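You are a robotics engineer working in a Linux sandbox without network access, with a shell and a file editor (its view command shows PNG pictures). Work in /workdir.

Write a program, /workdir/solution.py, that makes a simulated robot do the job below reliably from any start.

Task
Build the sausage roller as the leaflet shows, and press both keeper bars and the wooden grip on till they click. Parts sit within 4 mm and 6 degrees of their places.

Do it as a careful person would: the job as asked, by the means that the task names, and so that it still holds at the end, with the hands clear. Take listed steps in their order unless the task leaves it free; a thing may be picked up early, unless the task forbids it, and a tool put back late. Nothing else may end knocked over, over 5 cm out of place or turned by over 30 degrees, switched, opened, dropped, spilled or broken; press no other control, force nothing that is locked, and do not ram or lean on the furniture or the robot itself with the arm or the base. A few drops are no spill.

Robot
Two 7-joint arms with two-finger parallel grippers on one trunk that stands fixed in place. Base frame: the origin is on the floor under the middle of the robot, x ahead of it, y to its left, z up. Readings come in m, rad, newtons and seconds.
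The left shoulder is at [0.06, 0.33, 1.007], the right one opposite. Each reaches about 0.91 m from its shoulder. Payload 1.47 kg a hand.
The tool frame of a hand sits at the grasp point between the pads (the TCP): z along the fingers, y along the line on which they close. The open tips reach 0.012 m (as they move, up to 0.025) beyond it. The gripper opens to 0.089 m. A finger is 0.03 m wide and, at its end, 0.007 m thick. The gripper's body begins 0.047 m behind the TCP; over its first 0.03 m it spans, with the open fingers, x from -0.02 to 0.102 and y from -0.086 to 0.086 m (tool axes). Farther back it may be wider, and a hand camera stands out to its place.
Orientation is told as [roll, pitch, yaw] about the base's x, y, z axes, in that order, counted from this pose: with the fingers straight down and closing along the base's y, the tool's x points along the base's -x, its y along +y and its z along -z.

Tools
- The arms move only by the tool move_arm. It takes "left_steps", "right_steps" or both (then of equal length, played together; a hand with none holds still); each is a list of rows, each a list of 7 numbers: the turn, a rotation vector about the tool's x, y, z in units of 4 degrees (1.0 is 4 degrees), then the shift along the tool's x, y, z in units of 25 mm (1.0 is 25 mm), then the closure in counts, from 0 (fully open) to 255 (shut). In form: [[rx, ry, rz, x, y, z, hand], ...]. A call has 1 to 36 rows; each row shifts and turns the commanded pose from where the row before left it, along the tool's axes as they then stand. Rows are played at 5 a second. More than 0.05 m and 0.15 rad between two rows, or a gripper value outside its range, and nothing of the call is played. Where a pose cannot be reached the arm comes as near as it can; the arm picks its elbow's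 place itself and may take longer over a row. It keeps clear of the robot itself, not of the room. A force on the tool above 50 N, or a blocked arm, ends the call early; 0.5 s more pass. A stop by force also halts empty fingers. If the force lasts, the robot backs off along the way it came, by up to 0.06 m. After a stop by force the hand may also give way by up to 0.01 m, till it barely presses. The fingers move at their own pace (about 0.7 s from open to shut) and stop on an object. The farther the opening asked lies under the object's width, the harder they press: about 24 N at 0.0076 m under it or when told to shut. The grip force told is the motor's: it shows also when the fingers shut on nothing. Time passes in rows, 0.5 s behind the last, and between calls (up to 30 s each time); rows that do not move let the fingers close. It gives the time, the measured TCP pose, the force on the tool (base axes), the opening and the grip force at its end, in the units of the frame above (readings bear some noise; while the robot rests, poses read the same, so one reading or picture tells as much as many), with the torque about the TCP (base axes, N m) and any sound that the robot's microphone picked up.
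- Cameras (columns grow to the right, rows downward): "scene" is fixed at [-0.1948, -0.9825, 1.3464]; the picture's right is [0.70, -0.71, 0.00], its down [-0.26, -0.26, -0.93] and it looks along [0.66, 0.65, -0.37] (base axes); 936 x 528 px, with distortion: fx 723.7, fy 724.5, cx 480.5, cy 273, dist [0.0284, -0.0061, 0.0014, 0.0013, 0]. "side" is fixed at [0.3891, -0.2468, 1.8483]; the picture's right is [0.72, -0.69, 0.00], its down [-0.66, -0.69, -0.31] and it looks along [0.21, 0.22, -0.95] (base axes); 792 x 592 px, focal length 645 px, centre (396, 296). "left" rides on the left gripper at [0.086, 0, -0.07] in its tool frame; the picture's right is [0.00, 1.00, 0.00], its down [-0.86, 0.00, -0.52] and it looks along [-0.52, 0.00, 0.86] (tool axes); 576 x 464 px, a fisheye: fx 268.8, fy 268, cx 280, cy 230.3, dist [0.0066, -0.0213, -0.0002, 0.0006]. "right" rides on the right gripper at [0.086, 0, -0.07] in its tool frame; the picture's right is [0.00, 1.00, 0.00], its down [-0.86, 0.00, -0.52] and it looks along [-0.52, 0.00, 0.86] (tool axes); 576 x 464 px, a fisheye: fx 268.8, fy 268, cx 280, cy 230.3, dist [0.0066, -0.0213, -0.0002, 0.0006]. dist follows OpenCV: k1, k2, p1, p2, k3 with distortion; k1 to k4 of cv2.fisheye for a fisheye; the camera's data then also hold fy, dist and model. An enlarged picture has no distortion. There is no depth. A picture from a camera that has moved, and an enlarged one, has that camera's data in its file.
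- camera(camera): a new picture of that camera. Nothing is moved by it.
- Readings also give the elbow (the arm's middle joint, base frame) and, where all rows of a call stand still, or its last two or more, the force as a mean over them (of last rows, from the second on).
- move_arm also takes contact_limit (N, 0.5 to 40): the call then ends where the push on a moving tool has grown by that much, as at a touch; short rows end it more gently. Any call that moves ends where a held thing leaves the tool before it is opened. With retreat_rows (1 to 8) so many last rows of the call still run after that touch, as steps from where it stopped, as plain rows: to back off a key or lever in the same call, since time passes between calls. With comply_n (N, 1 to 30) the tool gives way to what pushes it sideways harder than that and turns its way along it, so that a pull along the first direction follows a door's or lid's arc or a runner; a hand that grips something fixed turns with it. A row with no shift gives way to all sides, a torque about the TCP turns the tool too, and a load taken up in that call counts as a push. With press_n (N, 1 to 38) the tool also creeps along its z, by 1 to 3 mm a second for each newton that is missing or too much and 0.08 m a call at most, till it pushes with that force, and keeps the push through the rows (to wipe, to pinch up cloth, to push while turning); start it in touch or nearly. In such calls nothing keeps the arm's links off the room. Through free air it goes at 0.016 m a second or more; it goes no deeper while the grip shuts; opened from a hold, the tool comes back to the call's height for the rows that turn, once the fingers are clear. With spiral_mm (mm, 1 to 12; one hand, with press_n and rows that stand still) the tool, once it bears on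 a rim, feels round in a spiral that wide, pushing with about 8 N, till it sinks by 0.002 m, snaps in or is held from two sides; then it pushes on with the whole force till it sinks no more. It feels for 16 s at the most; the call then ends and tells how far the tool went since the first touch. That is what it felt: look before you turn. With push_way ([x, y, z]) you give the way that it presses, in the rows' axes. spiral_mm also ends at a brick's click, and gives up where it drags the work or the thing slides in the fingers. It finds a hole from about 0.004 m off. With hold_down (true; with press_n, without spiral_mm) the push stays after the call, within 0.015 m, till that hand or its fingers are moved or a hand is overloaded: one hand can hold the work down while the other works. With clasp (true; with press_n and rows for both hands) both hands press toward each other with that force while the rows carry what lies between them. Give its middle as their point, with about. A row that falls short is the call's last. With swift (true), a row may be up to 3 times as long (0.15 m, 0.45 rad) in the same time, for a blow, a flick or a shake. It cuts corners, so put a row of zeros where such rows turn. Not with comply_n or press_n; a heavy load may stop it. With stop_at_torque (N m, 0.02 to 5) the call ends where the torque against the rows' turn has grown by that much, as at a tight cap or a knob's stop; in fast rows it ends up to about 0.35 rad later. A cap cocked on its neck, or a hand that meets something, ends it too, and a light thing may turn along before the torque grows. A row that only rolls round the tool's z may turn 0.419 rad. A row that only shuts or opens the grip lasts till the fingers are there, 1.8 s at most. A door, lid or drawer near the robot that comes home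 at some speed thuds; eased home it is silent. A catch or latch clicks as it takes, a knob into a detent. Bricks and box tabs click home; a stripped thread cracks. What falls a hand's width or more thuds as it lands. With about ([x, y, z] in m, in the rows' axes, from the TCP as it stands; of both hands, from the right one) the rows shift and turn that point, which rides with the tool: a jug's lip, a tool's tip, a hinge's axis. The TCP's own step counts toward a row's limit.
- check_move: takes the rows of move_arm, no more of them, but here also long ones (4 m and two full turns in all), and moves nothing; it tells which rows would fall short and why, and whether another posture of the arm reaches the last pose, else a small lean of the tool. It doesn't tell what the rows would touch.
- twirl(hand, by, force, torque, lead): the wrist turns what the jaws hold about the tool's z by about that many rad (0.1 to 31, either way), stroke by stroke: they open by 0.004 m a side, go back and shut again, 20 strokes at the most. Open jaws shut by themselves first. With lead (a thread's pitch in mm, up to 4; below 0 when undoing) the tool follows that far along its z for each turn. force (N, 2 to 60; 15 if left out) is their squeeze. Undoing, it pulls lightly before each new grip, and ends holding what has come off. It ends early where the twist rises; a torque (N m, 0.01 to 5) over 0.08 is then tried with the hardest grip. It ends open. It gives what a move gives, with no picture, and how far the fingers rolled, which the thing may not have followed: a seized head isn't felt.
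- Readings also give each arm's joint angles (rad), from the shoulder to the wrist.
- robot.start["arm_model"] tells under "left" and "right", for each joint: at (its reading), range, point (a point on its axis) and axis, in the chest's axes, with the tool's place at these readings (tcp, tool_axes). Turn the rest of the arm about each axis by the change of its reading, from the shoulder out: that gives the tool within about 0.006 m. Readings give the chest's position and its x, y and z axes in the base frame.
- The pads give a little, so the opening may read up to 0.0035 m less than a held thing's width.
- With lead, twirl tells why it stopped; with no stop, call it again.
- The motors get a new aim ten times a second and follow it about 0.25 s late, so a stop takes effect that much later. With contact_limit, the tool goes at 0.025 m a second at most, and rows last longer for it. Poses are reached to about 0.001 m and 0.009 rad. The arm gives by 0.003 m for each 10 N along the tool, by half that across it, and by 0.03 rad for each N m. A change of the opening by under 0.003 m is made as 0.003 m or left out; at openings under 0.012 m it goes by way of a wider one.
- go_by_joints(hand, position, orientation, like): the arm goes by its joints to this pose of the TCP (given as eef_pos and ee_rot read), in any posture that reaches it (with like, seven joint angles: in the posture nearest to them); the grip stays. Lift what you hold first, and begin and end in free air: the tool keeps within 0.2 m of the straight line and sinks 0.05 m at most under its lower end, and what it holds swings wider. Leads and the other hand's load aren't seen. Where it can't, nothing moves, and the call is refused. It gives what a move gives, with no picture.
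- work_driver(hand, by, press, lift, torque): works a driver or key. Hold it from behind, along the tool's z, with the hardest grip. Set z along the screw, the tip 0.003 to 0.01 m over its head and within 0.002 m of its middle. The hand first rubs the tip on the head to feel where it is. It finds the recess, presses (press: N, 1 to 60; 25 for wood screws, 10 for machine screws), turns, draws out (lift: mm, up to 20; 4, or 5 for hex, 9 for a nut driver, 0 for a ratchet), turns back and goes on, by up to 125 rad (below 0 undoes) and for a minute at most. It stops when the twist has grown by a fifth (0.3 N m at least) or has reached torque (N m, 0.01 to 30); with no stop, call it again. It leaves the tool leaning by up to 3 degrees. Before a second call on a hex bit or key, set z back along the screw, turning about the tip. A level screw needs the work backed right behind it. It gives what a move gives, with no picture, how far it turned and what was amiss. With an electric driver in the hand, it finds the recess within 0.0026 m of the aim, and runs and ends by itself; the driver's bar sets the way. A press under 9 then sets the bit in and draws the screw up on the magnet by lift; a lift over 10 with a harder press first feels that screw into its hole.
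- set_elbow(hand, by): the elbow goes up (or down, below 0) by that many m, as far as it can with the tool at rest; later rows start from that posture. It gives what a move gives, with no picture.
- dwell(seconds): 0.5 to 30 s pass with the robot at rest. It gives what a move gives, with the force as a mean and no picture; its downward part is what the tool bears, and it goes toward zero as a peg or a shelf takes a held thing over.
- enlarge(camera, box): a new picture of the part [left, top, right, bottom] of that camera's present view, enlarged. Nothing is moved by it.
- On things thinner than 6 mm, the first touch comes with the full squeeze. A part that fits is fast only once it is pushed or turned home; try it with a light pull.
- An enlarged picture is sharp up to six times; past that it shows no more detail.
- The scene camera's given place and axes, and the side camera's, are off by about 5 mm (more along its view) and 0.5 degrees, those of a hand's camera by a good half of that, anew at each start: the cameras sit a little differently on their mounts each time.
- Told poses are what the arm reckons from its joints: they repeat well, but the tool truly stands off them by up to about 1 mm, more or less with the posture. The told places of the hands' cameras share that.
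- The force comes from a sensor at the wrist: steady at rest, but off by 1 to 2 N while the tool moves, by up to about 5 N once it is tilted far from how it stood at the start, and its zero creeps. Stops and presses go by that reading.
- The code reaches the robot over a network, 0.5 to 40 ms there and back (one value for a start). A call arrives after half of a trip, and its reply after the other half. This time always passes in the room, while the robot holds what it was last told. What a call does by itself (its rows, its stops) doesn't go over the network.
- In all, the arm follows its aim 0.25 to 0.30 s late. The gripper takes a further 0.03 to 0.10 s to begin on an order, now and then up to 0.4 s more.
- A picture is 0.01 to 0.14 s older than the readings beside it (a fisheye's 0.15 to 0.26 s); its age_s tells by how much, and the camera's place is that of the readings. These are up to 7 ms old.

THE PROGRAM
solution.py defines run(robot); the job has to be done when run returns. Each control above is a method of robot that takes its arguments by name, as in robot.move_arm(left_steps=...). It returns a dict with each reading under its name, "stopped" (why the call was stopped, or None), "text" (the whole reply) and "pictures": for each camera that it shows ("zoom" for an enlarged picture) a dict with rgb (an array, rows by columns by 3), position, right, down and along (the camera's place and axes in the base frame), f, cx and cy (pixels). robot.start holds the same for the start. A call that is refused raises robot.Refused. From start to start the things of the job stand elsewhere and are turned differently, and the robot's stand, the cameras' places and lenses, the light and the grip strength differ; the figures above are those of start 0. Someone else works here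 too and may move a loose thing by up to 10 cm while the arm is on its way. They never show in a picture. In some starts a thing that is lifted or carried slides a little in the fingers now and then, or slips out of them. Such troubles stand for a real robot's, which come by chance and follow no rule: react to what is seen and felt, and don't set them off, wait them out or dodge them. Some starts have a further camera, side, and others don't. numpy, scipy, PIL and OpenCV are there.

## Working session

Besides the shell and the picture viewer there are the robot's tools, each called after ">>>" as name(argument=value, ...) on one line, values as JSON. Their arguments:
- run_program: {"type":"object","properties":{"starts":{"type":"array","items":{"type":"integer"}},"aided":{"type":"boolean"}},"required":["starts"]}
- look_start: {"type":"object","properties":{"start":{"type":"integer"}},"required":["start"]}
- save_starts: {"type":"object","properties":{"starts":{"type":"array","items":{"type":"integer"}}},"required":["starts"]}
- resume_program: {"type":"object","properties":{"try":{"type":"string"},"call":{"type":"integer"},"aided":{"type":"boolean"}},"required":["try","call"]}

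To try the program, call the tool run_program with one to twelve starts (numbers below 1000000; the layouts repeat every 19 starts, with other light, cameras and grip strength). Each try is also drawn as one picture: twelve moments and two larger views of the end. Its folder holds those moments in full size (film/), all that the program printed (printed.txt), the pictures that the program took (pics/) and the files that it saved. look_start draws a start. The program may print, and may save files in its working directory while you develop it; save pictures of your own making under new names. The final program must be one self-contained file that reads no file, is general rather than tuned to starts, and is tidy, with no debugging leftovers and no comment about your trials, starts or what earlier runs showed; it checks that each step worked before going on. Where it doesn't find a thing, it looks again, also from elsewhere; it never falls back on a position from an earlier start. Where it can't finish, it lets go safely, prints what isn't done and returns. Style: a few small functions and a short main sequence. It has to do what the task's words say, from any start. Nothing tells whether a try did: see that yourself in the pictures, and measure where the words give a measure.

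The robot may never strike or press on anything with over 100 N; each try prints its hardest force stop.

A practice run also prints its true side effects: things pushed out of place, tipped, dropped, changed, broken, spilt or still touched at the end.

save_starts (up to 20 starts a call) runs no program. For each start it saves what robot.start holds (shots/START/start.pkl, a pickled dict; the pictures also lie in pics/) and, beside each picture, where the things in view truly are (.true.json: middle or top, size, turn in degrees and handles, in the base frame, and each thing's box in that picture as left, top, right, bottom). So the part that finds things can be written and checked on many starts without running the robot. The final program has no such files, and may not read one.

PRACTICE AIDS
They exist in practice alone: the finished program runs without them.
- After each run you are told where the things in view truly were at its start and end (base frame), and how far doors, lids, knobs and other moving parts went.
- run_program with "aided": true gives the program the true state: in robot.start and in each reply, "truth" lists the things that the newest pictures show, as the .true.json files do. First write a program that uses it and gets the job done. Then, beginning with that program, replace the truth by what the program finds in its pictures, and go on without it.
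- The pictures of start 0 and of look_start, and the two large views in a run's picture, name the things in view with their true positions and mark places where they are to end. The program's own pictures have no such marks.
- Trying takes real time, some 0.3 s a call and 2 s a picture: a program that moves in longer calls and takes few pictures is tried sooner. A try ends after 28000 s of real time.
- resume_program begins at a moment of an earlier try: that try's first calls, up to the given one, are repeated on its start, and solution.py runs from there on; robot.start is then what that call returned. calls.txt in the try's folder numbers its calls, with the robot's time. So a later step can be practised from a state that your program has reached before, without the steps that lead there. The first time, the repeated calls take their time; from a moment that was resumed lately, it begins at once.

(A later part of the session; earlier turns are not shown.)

```bash
cd /workdir; cat src/e_find.py src/f_job.py
```

```text
# Finding things

LEAST = {"frame": 0.3, "rail tray": 0.22, "roller tray": 0.22, "rail": 0.45, "bar": 0.5, "roller": 0.3, "grip": 0.4}
PARTS = ("rail", "roller", "bar", "grip")


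class Bench:
    """What is known of the things on the table."""

    def __init__(self, robot):
        self.arms = [Arm(robot, "left"), Arm(robot, "right")]
        self.frame, self.trays, self.loose, self.filled = None, [], [], []

    def built(self):
        return [self.frame, *(Thing(SEATS[seat][0], self.frame.T @ SEATS[seat][1]) for seat in self.filled)]

    def things(self, but=None):
        return [thing for thing in self.built() + self.trays + self.loose if thing is not but]

    def hands(self, but):
        return [Thing("hand", arm.T, shape=hand_shape(arm.width)) for arm in self.arms if arm is not but]

    def missing(self, *kinds):
        return [seat for seat, (kind, _) in enumerate(SEATS) if kind in kinds and seat not in self.filled]

    def found(self, kind):
        """The loose parts of a kind; where there seem to be too many, the surest."""
        parts = sorted((part for part in self.loose if part.kind == kind), key=lambda part: -part.score)
        return parts[:len(self.missing(kind))]

    def support(self, spot):
        """The height of the table or tray floor at a spot."""
        return TABLE + 4 * any(tray.distance(np.array([[spot[0], spot[1], TABLE + 2]])) < 0 for tray in self.trays)


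def detect(bench, view, kinds):
    """The things of these kinds that a view shows on the table under it, the surest first."""
    found, eye = [], view.T[:3, 3]
    for kind, rest, height, marks in RESTS:
        if kind in kinds:
            for paint, spot, yaw in search(view, TABLE + 2 + height, marks, [700, eye[1]], 230):
                if paint > LEAST[kind] + 0.2:
                    floor = bench.support(spot) if kind in PARTS else TABLE
                    spot = spot + (eye - spot) * (floor + height - spot[2]) / (eye - spot)[2]
                    found.append(refit([view], kind, pose([*spot[:2], floor], turn(yaw * Z)) @ rest))
                    found[-1].score *= paint
    return sorted((thing for thing in found if thing.score > LEAST[thing.kind]), key=lambda thing: -thing.score)


def overlaps(part, things, margin=1.5):
    core = carry(part.T, np.linspace(*0.9 * ends(part.kind), 41))
    return any(thing.distance(core) < margin for thing in things)


def scan(bench, arm, T):
    """Look over the table from a tool pose and note the loose parts seen there, each after a closer look."""
    arm.travel(T, 150, rest=3)
    view = arm.look()
    for part in detect(bench, view, [kind for kind in PARTS if bench.missing(kind)]):
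        if not overlaps(part, bench.loose):
            closer = arm.look(around=part.T[:3, 3], size=2.2 * HALF_LENGTH[part.kind] + 40)
            part = refit([closer], part.kind, part.T)
            if part.score > 0.5 and not overlaps(part, bench.built() + bench.loose):
                bench.loose.append(part)


def over_middle(arm):
    return camera_over([600, 20 * arm.outward], 320, 180 - 30 * arm.outward)


def find_frame(bench, arm):
    """Look for the frame from over the middle of the table, then from each side."""
    for shift in (0, 150, -120):
        arm.travel(pose(shift * arm.outward * Y) @ over_middle(arm), 150, rest=3)
        view = arm.look()
        for frame in detect(bench, view, ["frame"])[:1]:
            bench.frame = Thing("frame", pose([*frame.T[:2, 3], TABLE], turn(bearing(frame.T[:, 0]) * Z)), doubt=LYING)
            return view
    raise Trouble("the frame was not found")


def calibrate(bench, arm):
    """Find how the hand's camera sits on its mount, from four different views of the frame."""
    views = [arm.look(), find_frame(bench, arm)]
    for yaw in (-120, 60):
        spot = bench.frame.T[:2, 3] + [-50, 40 * arm.outward]
        arm.go(pose([min(spot[0], 630), spot[1], TABLE + 190], pointing(0, 0, 180 + yaw * arm.outward)), rest=3)
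        views.append(arm.look())
    arm.park()
    told = views[0].T
    for reach in (14, 14, 8, 4):
        frame = fit(views, "frame", bench.frame.T, (9, 9, 0.01, 0.01, 0.01, 3), reach=reach,
                    mount_spread=(3, 3, 4, 0.3, 0.3, 0.3))
        bench.frame.T = frame.T
    if frame.score < 0.6:
        raise Trouble(f"the {arm.side} camera could not be calibrated")
    arm.mount, arm.calibrated = inv(told) @ views[0].T, True


def find_trays(bench):
    """One tray stands on each side; which is which shows by their sizes."""
    left, right = (detect(bench, arm.look(), ["rail tray", "roller tray"]) for arm in bench.arms)
    pairs = [pair for pair in product(left, right) if pair[0].kind != pair[1].kind]
    bench.trays = list(max(pairs, key=lambda pair: pair[0].score + pair[1].score, default=left[:1] + right[:1]))


def survey(bench):
    """Find the frame, the trays and the loose parts afresh. Both hands begin and end at home."""
    left, right = bench.arms
    for arm in bench.arms:
        if not arm.calibrated:
            calibrate(bench, arm)
    find_trays(bench)
    bench.loose = []
    find_frame(bench, left)
    for arm, T in ((left, left.aim), (left, left.home), (right, right.home)):
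        scan(bench, arm, T)
    for arm, T in ((arm, pose(240 * arm.outward * Y) @ arm.home) for arm in bench.arms):
        if all(len(bench.found(kind)) == len(bench.missing(kind)) for kind in PARTS):
            break
        scan(bench, arm, T)
        arm.park()


# Handling

ENTRY = {"rail": 40, "roller": 12, "bar": 10, "grip": 24}
HELD = (3, 0.5, 3, 1, 3, 1)
SEEN_AGAIN = (3, 3, 0.5, 0.1, 0.1, 1)


def close_views(arm, kind, T, screens):
    """Pictures of a part at the hand: a whole one, and enlarged ones of its ends."""
    spots, size = ([T[:3, 3]], 100) if kind == "grip" else (carry(T, 0.88 * ends(kind)), 80)
    return [arm.look(screens), *(arm.look(screens, spot, size) for spot in spots)]


def ease(arm, *targets, limit=6):
    """Move slowly till something is touched. Gives how far above the last target the hand is."""
    arm.move(*targets, step=2.5, contact_limit=limit, rest=1)
    return (arm.T - targets[-1])[2, 3]


def pick(bench, part, plan):
    """Grasp a part after a close look at it. Gives the plan as it then stands."""
    arm = plan.arm
    for other in bench.arms:
        if other is not arm and other.origin is None:
            other.park()
    for _ in range(3):
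        arm.open_to(plan.opening)
        arm.travel(plan.take @ pose(-45 * Z), 110, rest=3)
        views = close_views(arm, part.kind, part.T, bench.things(part) + bench.hands(arm))
        seen = refit(views, part.kind, part.T, part.doubt)
        if seen.score < 0.5:
            raise Trouble(f"a {part.kind} is not where it was seen")
        part.T, before = seen.T, plan.take
        plan = plan_transfer([arm], part, plan.goal, bench.things(part), bench.hands(arm), plan.waiting,
                             plan.cost + 12)
        if plan is None:
            raise Trouble(f"a {part.kind} cannot be grasped")
        if norm(untwist(inv(before) @ plan.take)) < 20:
            break
    arm.open_to(plan.opening)
    arm.settle(plan.take @ pose(-30 * Z), [25 * Z], 0.8)
    shallow = carry(plan.take, hand_points(plan.opening))[:, 2].min() < bench.support(part.T[:, 3]) + 3
    if ease(arm, raised(plan.take, -3 * shallow), limit=5) > 2.5 + 3 * shallow:
        raise Trouble(f"something is in the way of a {part.kind}")
    arm.grip(max(plan.width - 9, 0))
    if not arm.holds() or arm.width > plan.width + 4:
        raise Trouble(f"the grasp missed a {part.kind}")
    bench.loose = [other for other in bench.loose if other is not part]
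    arm.held, arm.origin = inv(arm.T) @ part.T, arm.T
    return plan


def carry_to(arm, target):
    """Lift the held part clear, and carry it with its lowest point above the frame."""
    arm.go(raised(arm.aim, 25), step=8)
    arm.travel(target, 110 + max(arm.held[2, 3] - 20, 0) * 2, rest=3)


def let_go(arm, opening):
    arm.grip(opening)
    arm.origin = None
    arm.go(arm.aim @ pose(-45 * Z), step=10, rest=3)


def hand_over(bench, kind, first, goal):
    """Bring the held part to the meeting place, where the other hand takes it. Gives that hand's plan."""
    giver = first.arm
    taker = bench.arms[giver is bench.arms[0]]
    carry_to(giver, first.give)
    part = Thing(kind, giver.T @ giver.held, doubt=FREE)
    part.T = find_held(giver, kind, close_views(giver, kind, part.T, [])).T
    plan = plan_transfer([taker], part, goal, bench.things(), bench.hands(taker), limit=30)
    if plan is None:
        raise Trouble(f"a {kind} cannot be handed over")
    plan = pick(bench, part, plan)
    taker.origin = pose(giver.origin[:3, 3] + 30 * Z, plan.give[:3, :3])
    let_go(giver, giver.width + 12)
    giver.park()
    return plan


def lay_down(bench, part, plan):
    plan = pick(bench, part, plan)
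    carry_to(plan.arm, raised(plan.give, 25))
    ease(plan.arm, raised(plan.give, 0.5))
    let_go(plan.arm, plan.release + 4)
    scan(bench, plan.arm, plan.arm.home)


def lay_aside(bench, part, goal):
    """Move a part to a free place from which it can be brought to the goal."""
    others = bench.things(part)
    rests = [rest for kind, rest, *_ in RESTS if kind == part.kind]
    trays = sorted(bench.trays, key=lambda tray: norm((tray.T - part.T)[:3, 3]))
    for tray, (x, y), yaw, rest in product(trays, spots((0, -40), (0, *both(45))), (0, 90, 180, 270), rests):
        spot = Thing(part.kind, pose(carry(tray.T, [x, y, 4]), turn(yaw * Z)) @ rest)
        if not overlaps(spot, [thing for thing in others if thing is not tray], 9):
            plan = plan_transfer(bench.arms, part, spot.T, others, limit=30)
            if plan and plan_route(bench.arms, spot, goal, others):
                return lay_down(bench, part, plan)
    raise Trouble(f"there is no way to bring a {part.kind} to its seat")


def draw_nearer(bench, thing, distance):
    """Slide a thing that lies too far off toward the robot. Gives the arm that did it."""
    plan = plan_transfer(bench.arms, thing, thing.T, bench.things(thing), limit=45)
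    if plan is None:
        raise Trouble(f"a {thing.kind} is out of reach")
    arm = pick(bench, thing, plan).arm
    arm.origin = None
    arm.move(pose([-distance, 0, 1]) @ arm.aim, step=2.5, contact_limit=20, rest=2)
    let_go(arm, arm.width + 5)
    return arm


# Assembling

def find_held(arm, kind, views):
    """Where the held part is; it may have slid or turned in the fingers."""
    best = Thing(kind, arm.T @ arm.held, 0)
    for slide, sink, tilt in product((0, *both(10)), (0, 8), (0, *both(8))):
        start = arm.T @ pose([slide, 0, sink + 15], turn(tilt * Y)) @ pose(-15 * Z) @ arm.held
        part = fit(views, kind, fit(views, kind, start, HELD, arm.T[:3, :3]).T, HELD, arm.T[:3, :3])
        best = max(best, part, key=lambda thing: thing.score)
        if best.score > 0.68:
            break
    if best.score < 0.5:
        raise Trouble(f"the held {kind} is not seen")
    arm.held = inv(arm.T) @ best.T
    return best


def astray(bench, views, part, place):
    """How far the part's ends are off a place in the frame's axes, with the frame seen anew: across, and up."""
    for view in views:
        view.screens += [(thing.shape, thing.T) for thing in [part, *bench.built()[1:]]]
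    frame = fit(views, "frame", bench.frame.T, SEEN_AGAIN)
    if frame.score < 0.55:
        raise Trouble("the frame is not where it was seen")
    bench.frame.T = frame.T
    off = carry(part.T, ends(part.kind)) - carry(frame.T @ place, ends(part.kind))
    return norm(off[:, :2], axis=1).max(), off[:, 2].max()


def align(bench, arm, kind, place):
    """Bring the held part to a place in the frame's axes, by sight."""
    for attempt in range(4):
        views = close_views(arm, kind, arm.T @ arm.held, [])
        miss, _ = astray(bench, views, find_held(arm, kind, views), place)
        if miss > 0.6 or not attempt:
            arm.settle(bench.frame.T @ place @ inv(arm.held), carry(arm.held, ends(kind)))
        if attempt and miss < 1.5:
            break


def is_seated(bench, arm, kind, seat):
    """Whether the hand's camera shows a part in the seat; one that is yet to click may stand higher."""
    views = close_views(arm, kind, bench.frame.T @ seat, [])
    part = fit(views, kind, bench.frame.T @ seat, (2, 2, 2, 1, 1, 1))
    across, up = astray(bench, views, part, seat)
    return part.score > 0.5 and across < 3 and up < {"bar": 6, "grip": 18}.get(kind, 3)


def slanted(end, back, height, angle):
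    """A rail's pose against its seat, with the foot of one end drawn back and raised, and the other end higher."""
    foot = np.array([109.5 * end, 0, -20])
    return pose(foot + [-back * end, 0, height], turn(angle * end * Y)) @ pose(-foot)


def enter_rail(bench, arm, seat, overshoot):
    """One end goes into its slot first and up against the post; then the other end has room."""
    end = np.sign(arm.held[0, 0])
    align(bench, arm, "rail", seat @ slanted(end, 3, 46, 3))
    start = arm.aim @ arm.held @ inv(slanted(end, 3, 46, 3))
    stages = [(3, 35, 3), (-overshoot, 35, 3), (-overshoot, 35, 1.5), (-overshoot, 35, 0), (0.4, 30, 0), (0.4, 1, 0)]
    return ease(arm, *(start @ slanted(end, *stage) @ inv(arm.held) for stage in stages))


def insert(bench, arm, kind, seat):
    """Lower the held part into its seat; where it catches, lift it and try again."""
    for attempt in range(4):
        if kind == "rail":
            short = enter_rail(bench, arm, seat, 0.2 + 0.3 * attempt)
        else:
            align(bench, arm, kind, raised(seat, ENTRY[kind] + 5))
            short = ease(arm, raised(arm.aim, -ENTRY[kind] - 4.5))
        if short < ENTRY[kind] - 4 and is_seated(bench, arm, kind, seat):
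            return
        arm.go(raised(arm.aim, ENTRY[kind] + 10 - short), step=5, rest=3)
    raise Trouble(f"a {kind} does not go into its seat")


def press_home(arm, top):
    """Press straight down on a point with the shut fingers till there is a click."""
    touch = pose(top, arm.aim[:3, :3]) @ pose([14 * np.sign(arm.aim[2, 0]), 0, -tip_of(0)])
    arm.grip(0)
    arm.settle(raised(touch, 22), [25 * Z], 1)
    ease(arm, touch, limit=3)
    arm.clicked = False
    for force in (24, 30, 37):
        if not arm.clicked:
            arm.play([], rest=8, press_n=force, push_way=(-Z @ arm.T[:3, :3]).tolist())
    arm.go(raised(arm.aim, 45), step=6, rest=2)
    if not arm.clicked:
        raise Trouble("there was no click")


def choose(bench, kind, goal):
    """A loose part for a goal and its first transfer. Gives None where something had to be moved first."""
    parts = sorted(bench.found(kind), key=lambda part: (-round(part.T[2, 3] / 15), part.T[0, 3]))
    if not parts:
        raise Trouble(f"no {kind} was found")
    if not plan_transfer(bench.arms, Thing(kind, goal), goal, bench.built(), limit=30):
        find_frame(bench, draw_nearer(bench, bench.frame, 35))
        return None
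    for part in parts:
        if plan := plan_route(bench.arms, part, goal, bench.things(part)):
            return part, plan
    part, others = parts[0], bench.things(parts[0])
    if plan_transfer(bench.arms, part, part.T, others):
        lay_aside(bench, part, goal)
    else:
        nearer = {distance: Thing(kind, pose(-distance * X) @ part.T) for distance in range(20, 70, 10)}
        plans = {distance: plan_transfer(bench.arms, spot, goal, others) for distance, spot in nearer.items()
                 if not overlaps(spot, others, 7)}
        arm = draw_nearer(bench, part, min(filter(plans.get, plans), key=lambda d: plans[d].cost, default=30))
        scan(bench, arm, arm.home)
    return None


def install(bench, kind):
    """Put a part of this kind into the farthest seat that lacks one, or take a step toward that."""
    shoulder = bench.arms[kind == "roller"].shoulder
    index = max(bench.missing(kind), key=lambda seat: norm((bench.frame.T @ SEATS[seat][1])[:3, 3] - shoulder))
    goal = bench.frame.T @ SEATS[index][1]
    if not (choice := choose(bench, kind, goal)):
        return
    plan = pick(bench, *choice)
    if plan.goal is not goal:
        plan = hand_over(bench, kind, plan, goal)
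    arm, options = plan.arm, goal @ likenesses(kind)
    seat = inv(bench.frame.T) @ options[np.argmin(norm((options - plan.give @ arm.held)[:, :3, :3], axis=(1, 2)))]
    carry_to(arm, raised(plan.give, ENTRY[kind] + 14))
    insert(bench, arm, kind, seat)
    let_go(arm, plan.release)
    if not is_seated(bench, arm, kind, seat):
        raise Trouble(f"a {kind} did not stay in its seat")
    if kind in ("bar", "grip"):
        press_home(arm, (bench.frame.T @ seat)[:3, 3] + (7 if kind == "bar" else 33) * Z)
    bench.filled.append(index)


def withdraw(bench):
    """Set down whatever is held where it came from, and bring both hands home."""
    for arm in sorted(bench.arms, key=lambda arm: arm.origin is not None):
        arm.play([], rest=1)
        if arm.origin is not None and arm.holds():
            carry_to(arm, raised(arm.origin, 30))
            ease(arm, raised(arm.origin, -20))
        if arm.T[2, 3] < TABLE + 150:
            let_go(arm, arm.width + 8)
        arm.park()


def run(robot):
    bench = Bench(robot)
    for _ in range(8):
        try:
            withdraw(bench)
            survey(bench)
            for _ in range(25):
                if todo := bench.missing(*PARTS):
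                    install(bench, SEATS[todo[0]][0])
            break
        except (Trouble, robot.Refused) as trouble:
            print(f"Looking again: {trouble}")
    withdraw(bench)
    todo = [SEATS[seat][0] for seat in bench.missing(*PARTS)]
    print(f"Not done; still to be fitted: {', '.join(todo)}" if todo else "The sausage roller is built.")
```

```bash
cd /workdir; cat build.sh devtail.py; echo ------; cat dv.py ed.py vw.py tr.sh t10.py t6.py; echo -----; ls runs
```

```text
#!/bin/bash
cd /workdir; cat src/*.py > solution.py
[ "$1" = final ] || cat devtail.py $2 >> solution.py
python -m py_compile solution.py && wc -l solution.py


# ---- development only
import pickle, time, traceback, os
np.set_printoptions(suppress=True, linewidth=200, precision=2)
_log = None; _n = [0]; _bench = [None]
def note(*a):
    global _log
    if _log is None: _log = open('log.txt', 'w')
    print(*a, file=_log, flush=True)
def _p(T): return '(%.1f,%.1f,%.1f|%.1f,%.1f,%.1f)' % (*T[:3, 3], *Rotation.from_matrix(T[:3, :3]).as_euler('xyz', degrees=True))
def _t(T): return '(%.1f,%.1f,%.1f|%.1f,%.1f,%.1f)' % (*T[:3, 3], *angles_of(T))
class _Robot:
    def __init__(s, r): s.r, s.start, s.Refused, s.last = r, r.start, r.Refused, r.start
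    def __getattr__(s, name):
        def call(**kw):
            _n[0] += 1
            rep = s.last = getattr(s.r, name)(**kw)
            if name not in ('camera', 'enlarge', 'check_move'):
                side = 'left' if 'left_steps' in kw or kw.get('hand') == 'left' else 'right'
                T = pose(1000 * np.array(rep[side + '_eef_pos']), pointing(*np.degrees(rep[side + '_ee_rot'])))
                extra = {k: v for k, v in rep.items() if not k.startswith(('left', 'right', 'chest', 'stopped')) and k not in ('t', 'text', 'pictures', 'truth', 'stopped')}
                lines = [l for l in rep['text'].split('\n') if l.strip() and not l.startswith(('left', 'right', 'chest', 't:', 'stopped'))]
                note('  #%d t%.0f %s n%d %s w%.1f F%s' % (_n[0], rep['t'], side[0], len(kw.get(side + '_steps', [])), _t(T), 1000 * rep[side + '_grip_width'], np.round(rep[side + '_force'], 1)), 'q' + ','.join('%d' % q for q in np.degrees(rep[side + '_joint angles'])),
                     ' '.join(k[:5] + str(v) for k, v in kw.items() if 'steps' not in k), (rep['stopped'] or '').replace("the force on the tool changed by as much as was asked; the commanded pose now lies on the row's line, as far along as the tool got", 'TOUCH'), extra or '', ' | '.join(lines)[:300])
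            return rep
        return call
_look = Arm.look
def _look2(self, screens=(), around=None, size=None):
    v = _look(self, screens, around, size); v.n = _n[0]
    pickle.dump(dict(v.data, T=self.T, width=self.width, mount=self.mount, screens=[(t.kind, t.T) for t in screens], truth=self.robot.last.get('truth')), open('v%03d.pkl' % _n[0], 'wb'))
    return v
Arm.look = _look2
_fit = fit; _quiet = [0]; _fits = []
def fit(views, kind, T, *a, **k):
    r = _fit(views, kind, T, *a, **k)
    if not _quiet[0]:
        note('    fit', [v.n for v in views], kind, _p(r.T), 'moved', untwist(inv(T) @ r.T), '%.2f' % r.score)
        _fits.append(([v.n for v in views], kind, T, r.T)); pickle.dump(_fits, open('fits.pkl', 'wb'))
    return r
_refit = refit
def refit(views, kind, T, *a, **k):
    _quiet[0] += 1; r = _refit(views, kind, T, *a, **k); _quiet[0] -= 1
    if not _quiet[0]:
        note('    refit', [v.n for v in views], kind, _p(r.T), 'moved', untwist(inv(T) @ r.T), '%.2f' % r.score)
        _fits.append(([v.n for v in views], kind, T, r.T)); pickle.dump(_fits, open('fits.pkl', 'wb'))
    return r
_detect = detect
def detect(bench, view, *a, **k):
    _quiet[0] += 1; r = _detect(bench, view, *a, **k); _quiet[0] -= 1
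    note('    detect', view.n, ' '.join('%s(%.0f,%.0f,%.0f|%.0f)%.2f' % (t.kind, *t.T[:3, 3], bearing(t.T[:3, 0]), t.score) for t in r))
    return r
_astray = astray
def astray(*a):
    r = _astray(*a); note('    astray %.1f %.1f' % r); return r
_init = Trouble.__init__
def _tr(self, *a): note('TROUBLE', *a); _init(self, *a)
Trouble.__init__ = _tr
def _wrap(name):
    f = globals()[name]
    def g(*a, **k):
        note(name.upper(), *[x for x in a if isinstance(x, (str, int, float))], *[x.kind + _p(x.T) for x in a if isinstance(x, Thing)], '#%d' % _n[0])
        if a and isinstance(a[0], Bench):
            b = a[0]
            pickle.dump(dict(frame=b.frame and b.frame.T, trays=[(t.kind, t.T) for t in b.trays], loose=[(t.kind, t.T) for t in b.loose], filled=b.filled, mounts=[m.mount for m in b.arms], arms=[(m.held, m.origin, m.closure) for m in b.arms]), open('state%03d.pkl' % _n[0], 'wb'))
        return f(*a, **k)
    globals()[name] = g
for _name in ('install', 'pick', 'align', 'let_go', 'calibrate', 'scan', 'lay_down', 'hand_over', 'draw_nearer', 'is_seated', 'press_home', 'withdraw', 'survey'):
    _wrap(_name)
_run = run
def run(robot):
    t = time.process_time()
    try: _run(_Robot(robot))
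    except Exception as e:
        note(traceback.format_exc()); print('EXC', repr(e))
    print('calls', _n[0], 'cpu %.0f' % (time.process_time() - t))
------
import pickle,glob,json,time,sys
exec(''.join(open(f).read() for f in sorted(glob.glob('/workdir/src/*.py'))))
np.set_printoptions(suppress=True,linewidth=170,precision=2)
def mkview(p,mount=np.eye(4)): return View(p,mount,[(hand_shape(p['width'],False),p['T'])])
def show(t): return '%s(%.1f,%.1f,%.1f|%.1f) %.2f'%(t.kind,*t.T[:3,3],bearing(t.T[:3,0]),t.score)
def draw(v,things,out=None,s=1):
    im=cv2.resize(v.data['rgb'][:,:,::-1],None,fx=s,fy=s,interpolation=cv2.INTER_CUBIC)
    for n,t in enumerate(things):
        for u in v.pixels(v.edges(t.shape,t.T)[0]): cv2.circle(im,(int((u[0]+.5)*s*16-8),int((u[1]+.5)*s*16-8)),18,[(0,255,0),(0,0,255),(255,128,0)][n%3],-1,cv2.LINE_AA,4)
    if out: cv2.imwrite(out,im)
    return im
def truth(s):
    th={}
    for f in glob.glob(f'/workdir/shots/{s%19}/pics/*.true.json'):
        for t in json.load(open(f))['things']: th[(t['name'],tuple(t['centre']))]=t
    return list(th.values())
def as_things(th):
    out=[]
    for t in th:
        n,c,y=t['name'],np.array(t['centre'])*1000,t['yaw']
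        if 'frame' in n: out.append(Thing('frame',pose([*c[:2],740],turn(y*Z))@pose(-25.5*X)))
        elif 'tray' in n: out.append(Thing('rail tray' if 'rail' in n else 'roller tray',pose([*c[:2],740],turn((y+90)*Z))))
        elif 'rail' in n: out.append(Thing('rail',pose(c,turn(y*Z))))
        elif 'keeper' in n: out.append(Thing('bar',pose(c,turn((y+90)*Z))))
        elif 'steel' in n: out.append(Thing('roller',pose(c,turn(y*Z))))
        elif 'grip' in n: out.append(Thing('grip',pose(c,turn((y-90)*Z)@turn((t['tilt']-90)*Y))))
    return out
class Fake:
    def __init__(s,n): s.start=pickle.load(open(f'/workdir/shots/{n}/start.pkl','rb'))
def sub(f,a,b,new):
    f='/workdir/'+f; s=open(f).read(); i=s.index(a); j=s.index(b,i+1) if b else len(s); open(f,'w').write(s[:i]+new+s[j:])
def rep(f,a,b):
    f='/workdir/'+f; s=open(f).read(); assert s.count(a)==1,(s.count(a),a); open(f,'w').write(s.replace(a,b))
# usage: vw.py run_dir cols width n n n ... : pictures with all fits that used them
from dv import *
import subprocess
def loadv(d,n):
    p=pickle.load(open(f'{d}/v{n:03d}.pkl','rb')); v=View(p,p['mount'],[(hand_shape(p['width'],False),p['T'])]+[(SHAPES[k],T) for k,T in p['screens'] if k!='hand']); v.n=n; return v
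if __name__=='__main__':
    import os; os.system('rm -f tmp/m.png')
    fs=[]; d=None
    for a in sys.argv[3:]:
        if '_' in a: d='runs/'+a; fits=pickle.load(open(d+'/fits.pkl','rb')); continue
        raw=a.endswith('r'); n=int(a.rstrip('r')); v=loadv(d,n); th=[Thing(k,T) for ns,k,T0,T in fits if n in ns and not raw][-3:]
        if len(th)>1: v.screens=v.screens[:1]
        f=f'tmp/{d[-7:]}_{a}.png'; draw(v,th,f,1 if v.image.shape[0]>500 else 1.25); fs.append(f)
    subprocess.run(['python','mont.py','tmp/m.png',sys.argv[1],sys.argv[2],*fs],check=True); print('ok')
#!/bin/bash
# tr.sh run k before after : context of the k-th trouble
n=$(grep -n TROUBLE runs/$1/log.txt | sed -n ${2:-1}p | cut -d: -f1)
sed -n "$((n-${3:-8})),$((n+${4:-0}))p" runs/$1/log.txt | cut -c1-${5:-190}
from vw import *
d,n,kind=sys.argv[1],int(sys.argv[2]),sys.argv[3]
v=loadv('runs/'+d,n); centre=[700,v.T[1,3]]
steps=CELL*(np.arange(330)-165)
ground=np.stack(np.meshgrid(centre[0]+steps,centre[1]+steps,756,indexing='ij'),-1)[:,:,0]
uv=v.pixels(ground); im=v.sample(uv); m=paints(im)
a=np.clip(np.exp(im)-20,0,255)[:,:,::-1].astype('u1'); 
cv2.imwrite('tmp/a.png',cv2.resize(np.hstack([a,*[cv2.cvtColor((255*m[k]).astype('u1'),cv2.COLOR_GRAY2BGR) for k in kind.split(',')]]),None,fx=1.6,fy=1.6))
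from dv import *
def ang(T): return '%d,%d,%d'%tuple(angles_of(T).round())
for s in map(int,sys.argv[1:]):
    arms=[Arm(Fake(s),k) for k in('left','right')]; th=as_things(truth(s)); F=[t for t in th if t.kind=='frame'][0]
    out=[]; t0=time.time()
    if s==100: F.T=pose(-40*X)@F.T; p=plan_transfer(arms,F,F.T,[t for t in th if t is not F],limit=45); out.append('frame %s %s'%(p.arm.side,ang(p.take)))
    seats=sorted(SEATS,key=lambda k:(PARTS.index(k[0]),-norm((F.T@k[1])[:2,3]-arms[k[0]=='roller'].shoulder[:2])))
    for kind,seat in seats:
        part=min([t for t in th if t.kind==kind and t.score==1],key=lambda t:t.T[0,3]+(t.T[1,3] if kind!='roller' else 0))
        th.remove(part); goal=F.T@seat
        p=plan_route(arms,part,goal,th)
        if p is None:
            q=plan_transfer(arms,part,part.T,th); out.append(kind+(':LAY' if q else ':DRAG'))
            if not q:
                q=plan_transfer(arms,part,part.T,th,limit=45); out.append(q and '%.0f[%s]'%(q.cost,ang(q.take)) or 'NONE'); pl={d:plan_transfer(arms,Thing(kind,pose(-d*X)@part.T),goal,th) for d in range(20,70,10)}; out.append(str({d:p and round(p.cost) for d,p in pl.items()}))
        if p and (p.cost>6 or kind=='grip'):
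            out.append('%s:%s%.0f[%d w%d %s>%s]'%(kind[:2],p.arm.side[0],p.cost,round(carry(inv(part.T)@p.take,24*Z)[0]),p.width,ang(p.take),ang(p.give)))
            if p.goal is not goal:
                q=plan_transfer([a for a in arms if a is not p.arm],Thing(kind,p.goal),goal,th,[Thing('hand',p.give,shape=hand_shape(p.width))]); out.append('@%s %.0f[%s>%s]'%(p.goal[:2,3].round(),q.cost,ang(q.take),ang(q.give)))
        th.append(Thing(kind,goal,.5))
    print(s,'%.0fs'%(time.time()-t0),' '.join(out))
-----
002_start5
003_start5
004_start5
005_start5
006_start5
007_start5
008_start0
008_start1
008_start10
008_start15
008_start16
008_start9
009_start10
009_start16
009_start3
009_start5
010_start16
010_start3
010_start5
011_start16
011_start2
011_start3
011_start7
012_start14
012_start3
012_start4
012_start9
013_start0
013_start1
013_start10
013_start15
013_start3
013_start8
014_start8
015_start8
016_start8
```

View /workdir/start0/pics/000_side.png

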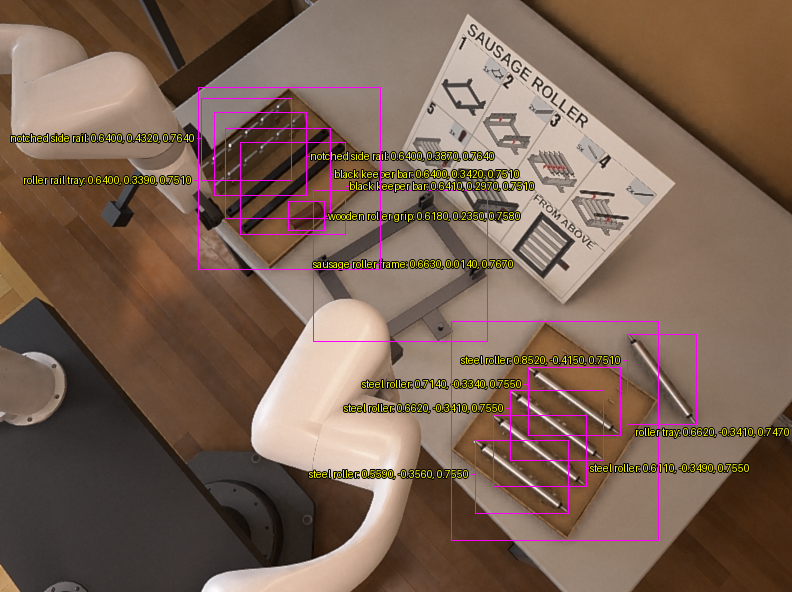

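```bash
cd /workdir; for r in 013_start0 013_start15 013_start10 013_start1 013_start3 013_start8; do echo "== $r"; grep -n TROUBLE runs/$r/log.txt | cut -c1-150; done; ./tr.sh 013_start0 1 14 12 220
```

```text
== 013_start0
266:TROUBLE no roller was found
== 013_start15
197:TROUBLE the right arm did not arrive (stopped in row 17 (right hand): the held thing left the tool; the commanded pose is now the measured one)
243:TROUBLE the right arm did not arrive (stopped in row 6 (right hand): the held thing left the tool; the commanded pose is now the measured one)
362:TROUBLE no roller was found
426:TROUBLE a roller did not stay in its seat
443:TROUBLE the frame was not found
457:TROUBLE the frame was not found
471:TROUBLE the frame was not found
485:TROUBLE the frame was not found
== 013_start10
98:TROUBLE the held rail is not seen
187:TROUBLE a rail is out of reach
222:TROUBLE a rail is out of reach
252:TROUBLE a rail is out of reach
283:TROUBLE a rail is out of reach
313:TROUBLE a rail is out of reach
343:TROUBLE a rail is out of reach
374:TROUBLE a rail is out of reach
== 013_start1
24:TROUBLE the frame was not found
37:TROUBLE the frame was not found
50:TROUBLE the frame was not found
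63:TROUBLE the frame was not found
76:TROUBLE the frame was not found
89:TROUBLE the frame was not found
102:TROUBLE the frame was not found
115:TROUBLE the frame was not found
== 013_start3
399:TROUBLE the right arm did not arrive (None)
409:TROUBLE the right arm did not arrive (None)
416:TROUBLE the right arm did not arrive (None)
423:TROUBLE the right arm did not arrive (None)
430:TROUBLE the right arm did not arrive (None)
437:TROUBLE the right arm did not arrive (None)
444:TROUBLE the right arm did not arrive (None)
451:TROUBLE the right arm did not arrive (None)
458:TROUBLE the right arm did not arrive (None)
== 013_start8
66:TROUBLE the left arm did not arrive (None)
73:TROUBLE the left arm did not arrive (None)
80:TROUBLE the left arm did not arrive (None)
87:TROUBLE the left arm did not arrive (None)
94:TROUBLE the left arm did not arrive (None)
101:TROUBLE the left arm did not arrive (None)
108:TROUBLE the left arm did not arrive (None)
115:TROUBLE the left arm did not arrive (None)
122:TROUBLE the left arm did not arrive (None)
  #202 t255 r n3 (665.4,40.7,815.8|5.4,0.7,-100.3) w21.9 F[ 0.6  0.  -0.7]    
  #203 t257 r n8 (665.5,40.7,799.2|5.4,0.7,-100.3) w21.9 F[ 0.9 -0.2 -0.9] conta6   
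IS_SEATED roller #203
    fit [204, 205, 206] roller (668.5,39.6,777.5|14.9,0.1,79.6) moved [ 0.47  0.23  1.68 -0.    0.17  0.06] 0.65
    fit [204, 205, 206] frame (668.3,39.3,740.9|0.0,-0.0,-100.6) moved [-0.07  0.08  0.06 -0.01 -0.03 -0.02] 0.82
    astray 0.5 1.8
LET_GO 30 #206
  #207 t258 r n2 (665.5,40.8,799.4|5.4,0.7,-100.3) w30.0 F[ 0.7 -0.2  0. ]    
  #208 t261 r n8 (661.4,41.4,844.1|5.4,0.7,-100.3) w30.0 F[ 0.7 -0.3 -0.2]    
IS_SEATED roller #208
    fit [209, 210, 211] roller (668.7,40.2,775.9|15.0,0.4,79.7) moved [ 0.97 -0.27  0.06  0.    0.44  0.15] 0.69
    fit [209, 210, 211] frame (668.5,39.2,741.1|0.0,-0.1,-100.5) moved [-0.    0.21  0.17 -0.03 -0.04  0.05] 0.79
    astray 1.0 0.4
INSTALL roller #211
TROUBLE no roller was found
WITHDRAW #211
  #212 t262 l n1 (570.8,349.6,979.8|0.1,25.2,180.0) w11.9 F[-0.3 -0.7  0.1]    
  #213 t263 r n1 (661.4,41.4,844.1|5.4,0.7,-100.3) w30.0 F[ 0.6 -0.3 -0.3]    
LET_GO 38.0 #213
  #214 t264 r n2 (661.4,41.4,844.1|5.4,0.7,-100.3) w38.1 F[ 0.8 -0.3 -0.1]    
  #215 t266 r n8 (657.3,41.2,889.8|5.4,0.7,-100.3) w38.1 F[ 0.8  0.  -0.1]    
  #216 t270 r n18 (570.6,-349.7,979.9|0.0,24.8,179.9) w38.1 F[ 1.5  0.3 -0.7]    
SURVEY #216
    detect 217 rail tray(640,338,740|-180)0.47 roller tray(640,323,740|0)0.28 roller tray(644,353,740|0)0.26 roller tray(640,338,740|0)0.24
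    detect 218 roller tray(663,-341,740|8)0.49 rail tray(660,-323,740|8)0.25 roller tray(572,-354,740|8)0.23
  #219 t278 l n12 (557.8,44.1,959.6|-0.3,25.3,150.1) w11.9 F[-0.3 -0.5 -0.2]    
    detect 220 
```

```bash
cd /workdir; grep -n "^SURVEY\|^SCAN\|detect\|^INSTALL\|TROUBLE\|left the tool" runs/013_start15/log.txt | cut -c1-330 | head -80
```

```text
6:SURVEY #4
9:    detect 7 frame(656,0,741|-90)0.55
19:    detect 15 frame(649,2,740|-89)0.38
27:    detect 21 rail tray(657,297,740|7)0.51 roller tray(656,312,740|-173)0.41 roller tray(659,284,740|7)0.41 roller tray(666,230,740|7)0.30 rail tray(668,215,740|7)0.27 rail tray(661,268,740|-173)0.27 roller tray(658,293,740|7)0.27 roller tray(648,378,740|-173)0.25 rail tray(646,393,740|7)0.23 rail tray(649,309,740|-83)0.22
28:    detect 22 roller tray(662,-337,740|6)0.48 rail tray(660,-318,740|6)0.32 rail tray(664,-355,740|6)0.31 roller tray(679,-306,740|96)0.24 roller tray(566,-347,740|-174)0.24 roller tray(750,-327,740|6)0.23
30:    detect 24 frame(656,0,740|-89)0.56
31:SCAN #24
33:    detect 26 grip(601,195,777|-29)0.42 roller(870,-9,751|79)0.40 roller(919,62,751|94)0.39 roller(872,80,751|-10)0.35 roller(914,113,751|-121)0.34 roller(902,63,751|-99)0.34 roller(595,231,755|13)0.31
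39:SCAN #31
41:    detect 33 bar(662,258,751|7)0.87 rail(651,347,764|7)0.86 grip(593,212,757|35)0.84 bar(657,303,751|-173)0.82 rail(646,392,764|7)0.82 grip(600,236,777|-31)0.40 roller(502,236,751|120)0.37 roller(505,217,751|135)0.35 roller(507,172,751|-62)0.33 roller(598,184,755|-179)0.31
51:SCAN #42
53:    detect 44 roller(905,-359,751|90)0.70 roller(712,-331,755|94)0.57 roller(610,-342,755|97)0.57 roller(661,-336,755|96)0.54 roller(563,-347,755|97)0.41 roller(546,-348,755|-93)0.33 roller(688,-342,755|-64)0.31
59:INSTALL rail #49
92:INSTALL rail #76
125:INSTALL roller #103
157:INSTALL roller #129
188:INSTALL roller #154
196:  #163 t212 r n31 (655.9,-136.0,850.4|6.3,-0.1,-160.2) w12.7 F[-0.2 -0.2  0.5]  stopped in row 17 (right hand): the held thing left the tool; the commanded pose is now the measured one  
197:TROUBLE the right arm did not arrive (stopped in row 17 (right hand): the held thing left the tool; the commanded pose is now the measured one)
205:SURVEY #168
206:    detect 169 rail tray(657,300,740|7)0.50 roller tray(656,311,740|7)0.38 roller tray(663,285,740|7)0.31 roller tray(648,378,740|-173)0.22
207:    detect 170 roller tray(662,-337,740|-174)0.49 rail tray(660,-319,740|6)0.32 rail tray(664,-355,740|6)0.31 rail tray(665,-308,740|97)0.25 roller tray(572,-347,740|6)0.23
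209:    detect 172 
211:    detect 174 frame(656,0,740|-89)0.42
212:SCAN #174
214:    detect 176 grip(593,212,757|35)0.88 bar(657,302,751|7)0.85 bar(662,258,751|7)0.60 roller(746,-6,751|-106)0.46 roller(711,7,751|105)0.43 roller(757,1,751|91)0.41 roller(667,71,751|176)0.39 roller(721,70,751|175)0.39 roller(558,217,755|-163)0.33 roller(523,289,755|-37)0.31
223:SCAN #184
225:    detect 186 bar(662,258,751|7)0.89 grip(593,211,757|35)0.85 bar(657,302,751|7)0.85 roller(477,283,751|12)0.42 roller(476,299,751|-179)0.37 roller(601,213,755|-139)0.33 roller(493,368,751|-46)0.30
228:SCAN #188
230:    detect 190 roller(906,-360,751|90)0.69 roller(658,-164,751|-174)0.66 roller(709,-331,755|96)0.51
234:INSTALL roller #193
242:  #202 t260 r n19 (657.5,-117.1,850.2|-2.0,-0.1,-149.3) w12.4 F[-0.3 -0.1  0.6]  stopped in row 6 (right hand): the held thing left the tool; the commanded pose is now the measured one  
243:TROUBLE the right arm did not arrive (stopped in row 6 (right hand): the held thing left the tool; the commanded pose is now the measured one)
251:SURVEY #207
252:    detect 208 rail tray(657,300,740|7)0.48 roller tray(659,312,740|7)0.37 roller tray(659,284,740|-173)0.30 roller tray(657,301,740|-173)0.23 roller tray(647,378,740|7)0.23
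253:    detect 209 roller tray(662,-337,740|-174)0.48 rail tray(664,-355,740|6)0.30 rail tray(664,-308,740|96)0.27 roller tray(571,-347,740|6)0.23 rail tray(660,-323,740|6)0.23
255:    detect 211 
257:    detect 213 frame(656,1,740|-89)0.42
258:SCAN #213
260:    detect 215 grip(593,211,757|35)0.88 bar(657,302,751|7)0.85 bar(662,258,751|7)0.62 grip(601,216,777|97)0.45 roller(720,72,751|177)0.45 roller(749,6,751|-79)0.42 roller(733,-0,751|117)0.39 roller(669,73,751|178)0.36
268:SCAN #222
270:    detect 224 bar(662,258,751|7)0.89 bar(657,302,751|7)0.85 grip(593,211,757|34)0.82 grip(603,234,777|148)0.42 roller(494,348,751|127)0.38 roller(502,412,751|-20)0.36 roller(485,305,751|179)0.34 roller(602,214,755|-139)0.32 roller(470,263,751|22)0.31
273:SCAN #226
275:    detect 228 roller(671,-156,751|-174)0.67 roller(714,-331,755|96)0.63 roller(901,-360,751|-94)0.60
279:INSTALL roller #231
311:INSTALL roller #257
343:INSTALL roller #283
356:SCAN #294
358:    detect 296 roller(838,-360,751|-92)0.60 roller(501,-300,751|-66)0.32
361:INSTALL roller #298
362:TROUBLE no roller was found
366:SURVEY #300
367:    detect 301 rail tray(657,299,740|7)0.49 roller tray(659,312,740|-173)0.35 roller tray(659,284,740|7)0.31 rail tray(661,314,740|-83)0.23 roller tray(658,293,740|-173)0.23 roller tray(648,378,740|-173)0.22
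368:    detect 302 roller tray(662,-337,740|6)0.48 rail tray(660,-319,740|6)0.29 rail tray(664,-355,740|-174)0.29 rail tray(665,-308,740|-84)0.22
370:    detect 304 
372:    detect 306 frame(656,1,740|-89)0.39
373:SCAN #306
375:    detect 308 grip(593,212,757|35)0.89 bar(663,303,751|7)0.73 bar(661,258,751|7)0.59 roller(626,71,751|-1)0.46 roller(705,76,751|178)0.45 roller(730,9,751|61)0.44 grip(601,216,777|104)0.43 roller(709,11,751|-102)0.41 roller(735,-3,751|118)0.40 roller(665,10,751|79)0.39 roller(745,6,751|-81)0.37 roller(509,302,751|-9)0.34
383:SCAN #315
385:    detect 317 bar(662,258,751|7)0.89 grip(593,211,757|35)0.85 bar(657,302,751|-173)0.84 roller(490,279,751|16)0.35 roller(602,211,755|-141)0.33 roller(483,300,751|-179)0.33 roller(492,369,751|-46)0.31
388:SCAN #319
390:    detect 321 roller(845,-359,751|90)0.65 roller(502,-302,751|-66)0.32 roller(825,-359,751|75)0.31 roller(865,-131,751|79)0.31
394:INSTALL roller #324
426:TROUBLE a roller did not stay in its seat
434:SURVEY #355
435:    detect 356 rail tray(657,299,740|7)0.50 roller tray(656,311,740|7)0.36 roller tray(659,284,740|7)0.30
436:    detect 357 roller tray(662,-337,740|-174)0.47 rail tray(660,-319,740|-174)0.31 rail tray(664,-352,740|6)0.23
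438:    detect 359 
440:    detect 361 
442:    detect 363 
443:TROUBLE the frame was not found
448:SURVEY #366
449:    detect 367 rail tray(657,299,740|7)0.49 roller tray(659,312,740|7)0.37 roller tray(662,285,740|7)0.31 rail tray(652,286,740|-83)0.24 roller tray(672,178,740|-173)0.23 roller tray(648,378,740|-173)0.23 rail tray(668,287,740|97)0.22 roller tray(658,292,740|-173)0.22
450:    detect 368 roller tray(662,-337,740|-174)0.47 rail tray(660,-319,740|-174)0.31 rail tray(664,-352,740|6)0.23
452:    detect 370 
454:    detect 372 
456:    detect 374 
457:TROUBLE the frame was not found
462:SURVEY #377
463:    detect 378 rail tray(657,299,740|7)0.48 roller tray(655,311,740|7)0.37 roller tray(658,288,740|7)0.35 roller tray(647,378,740|-173)0.22
```

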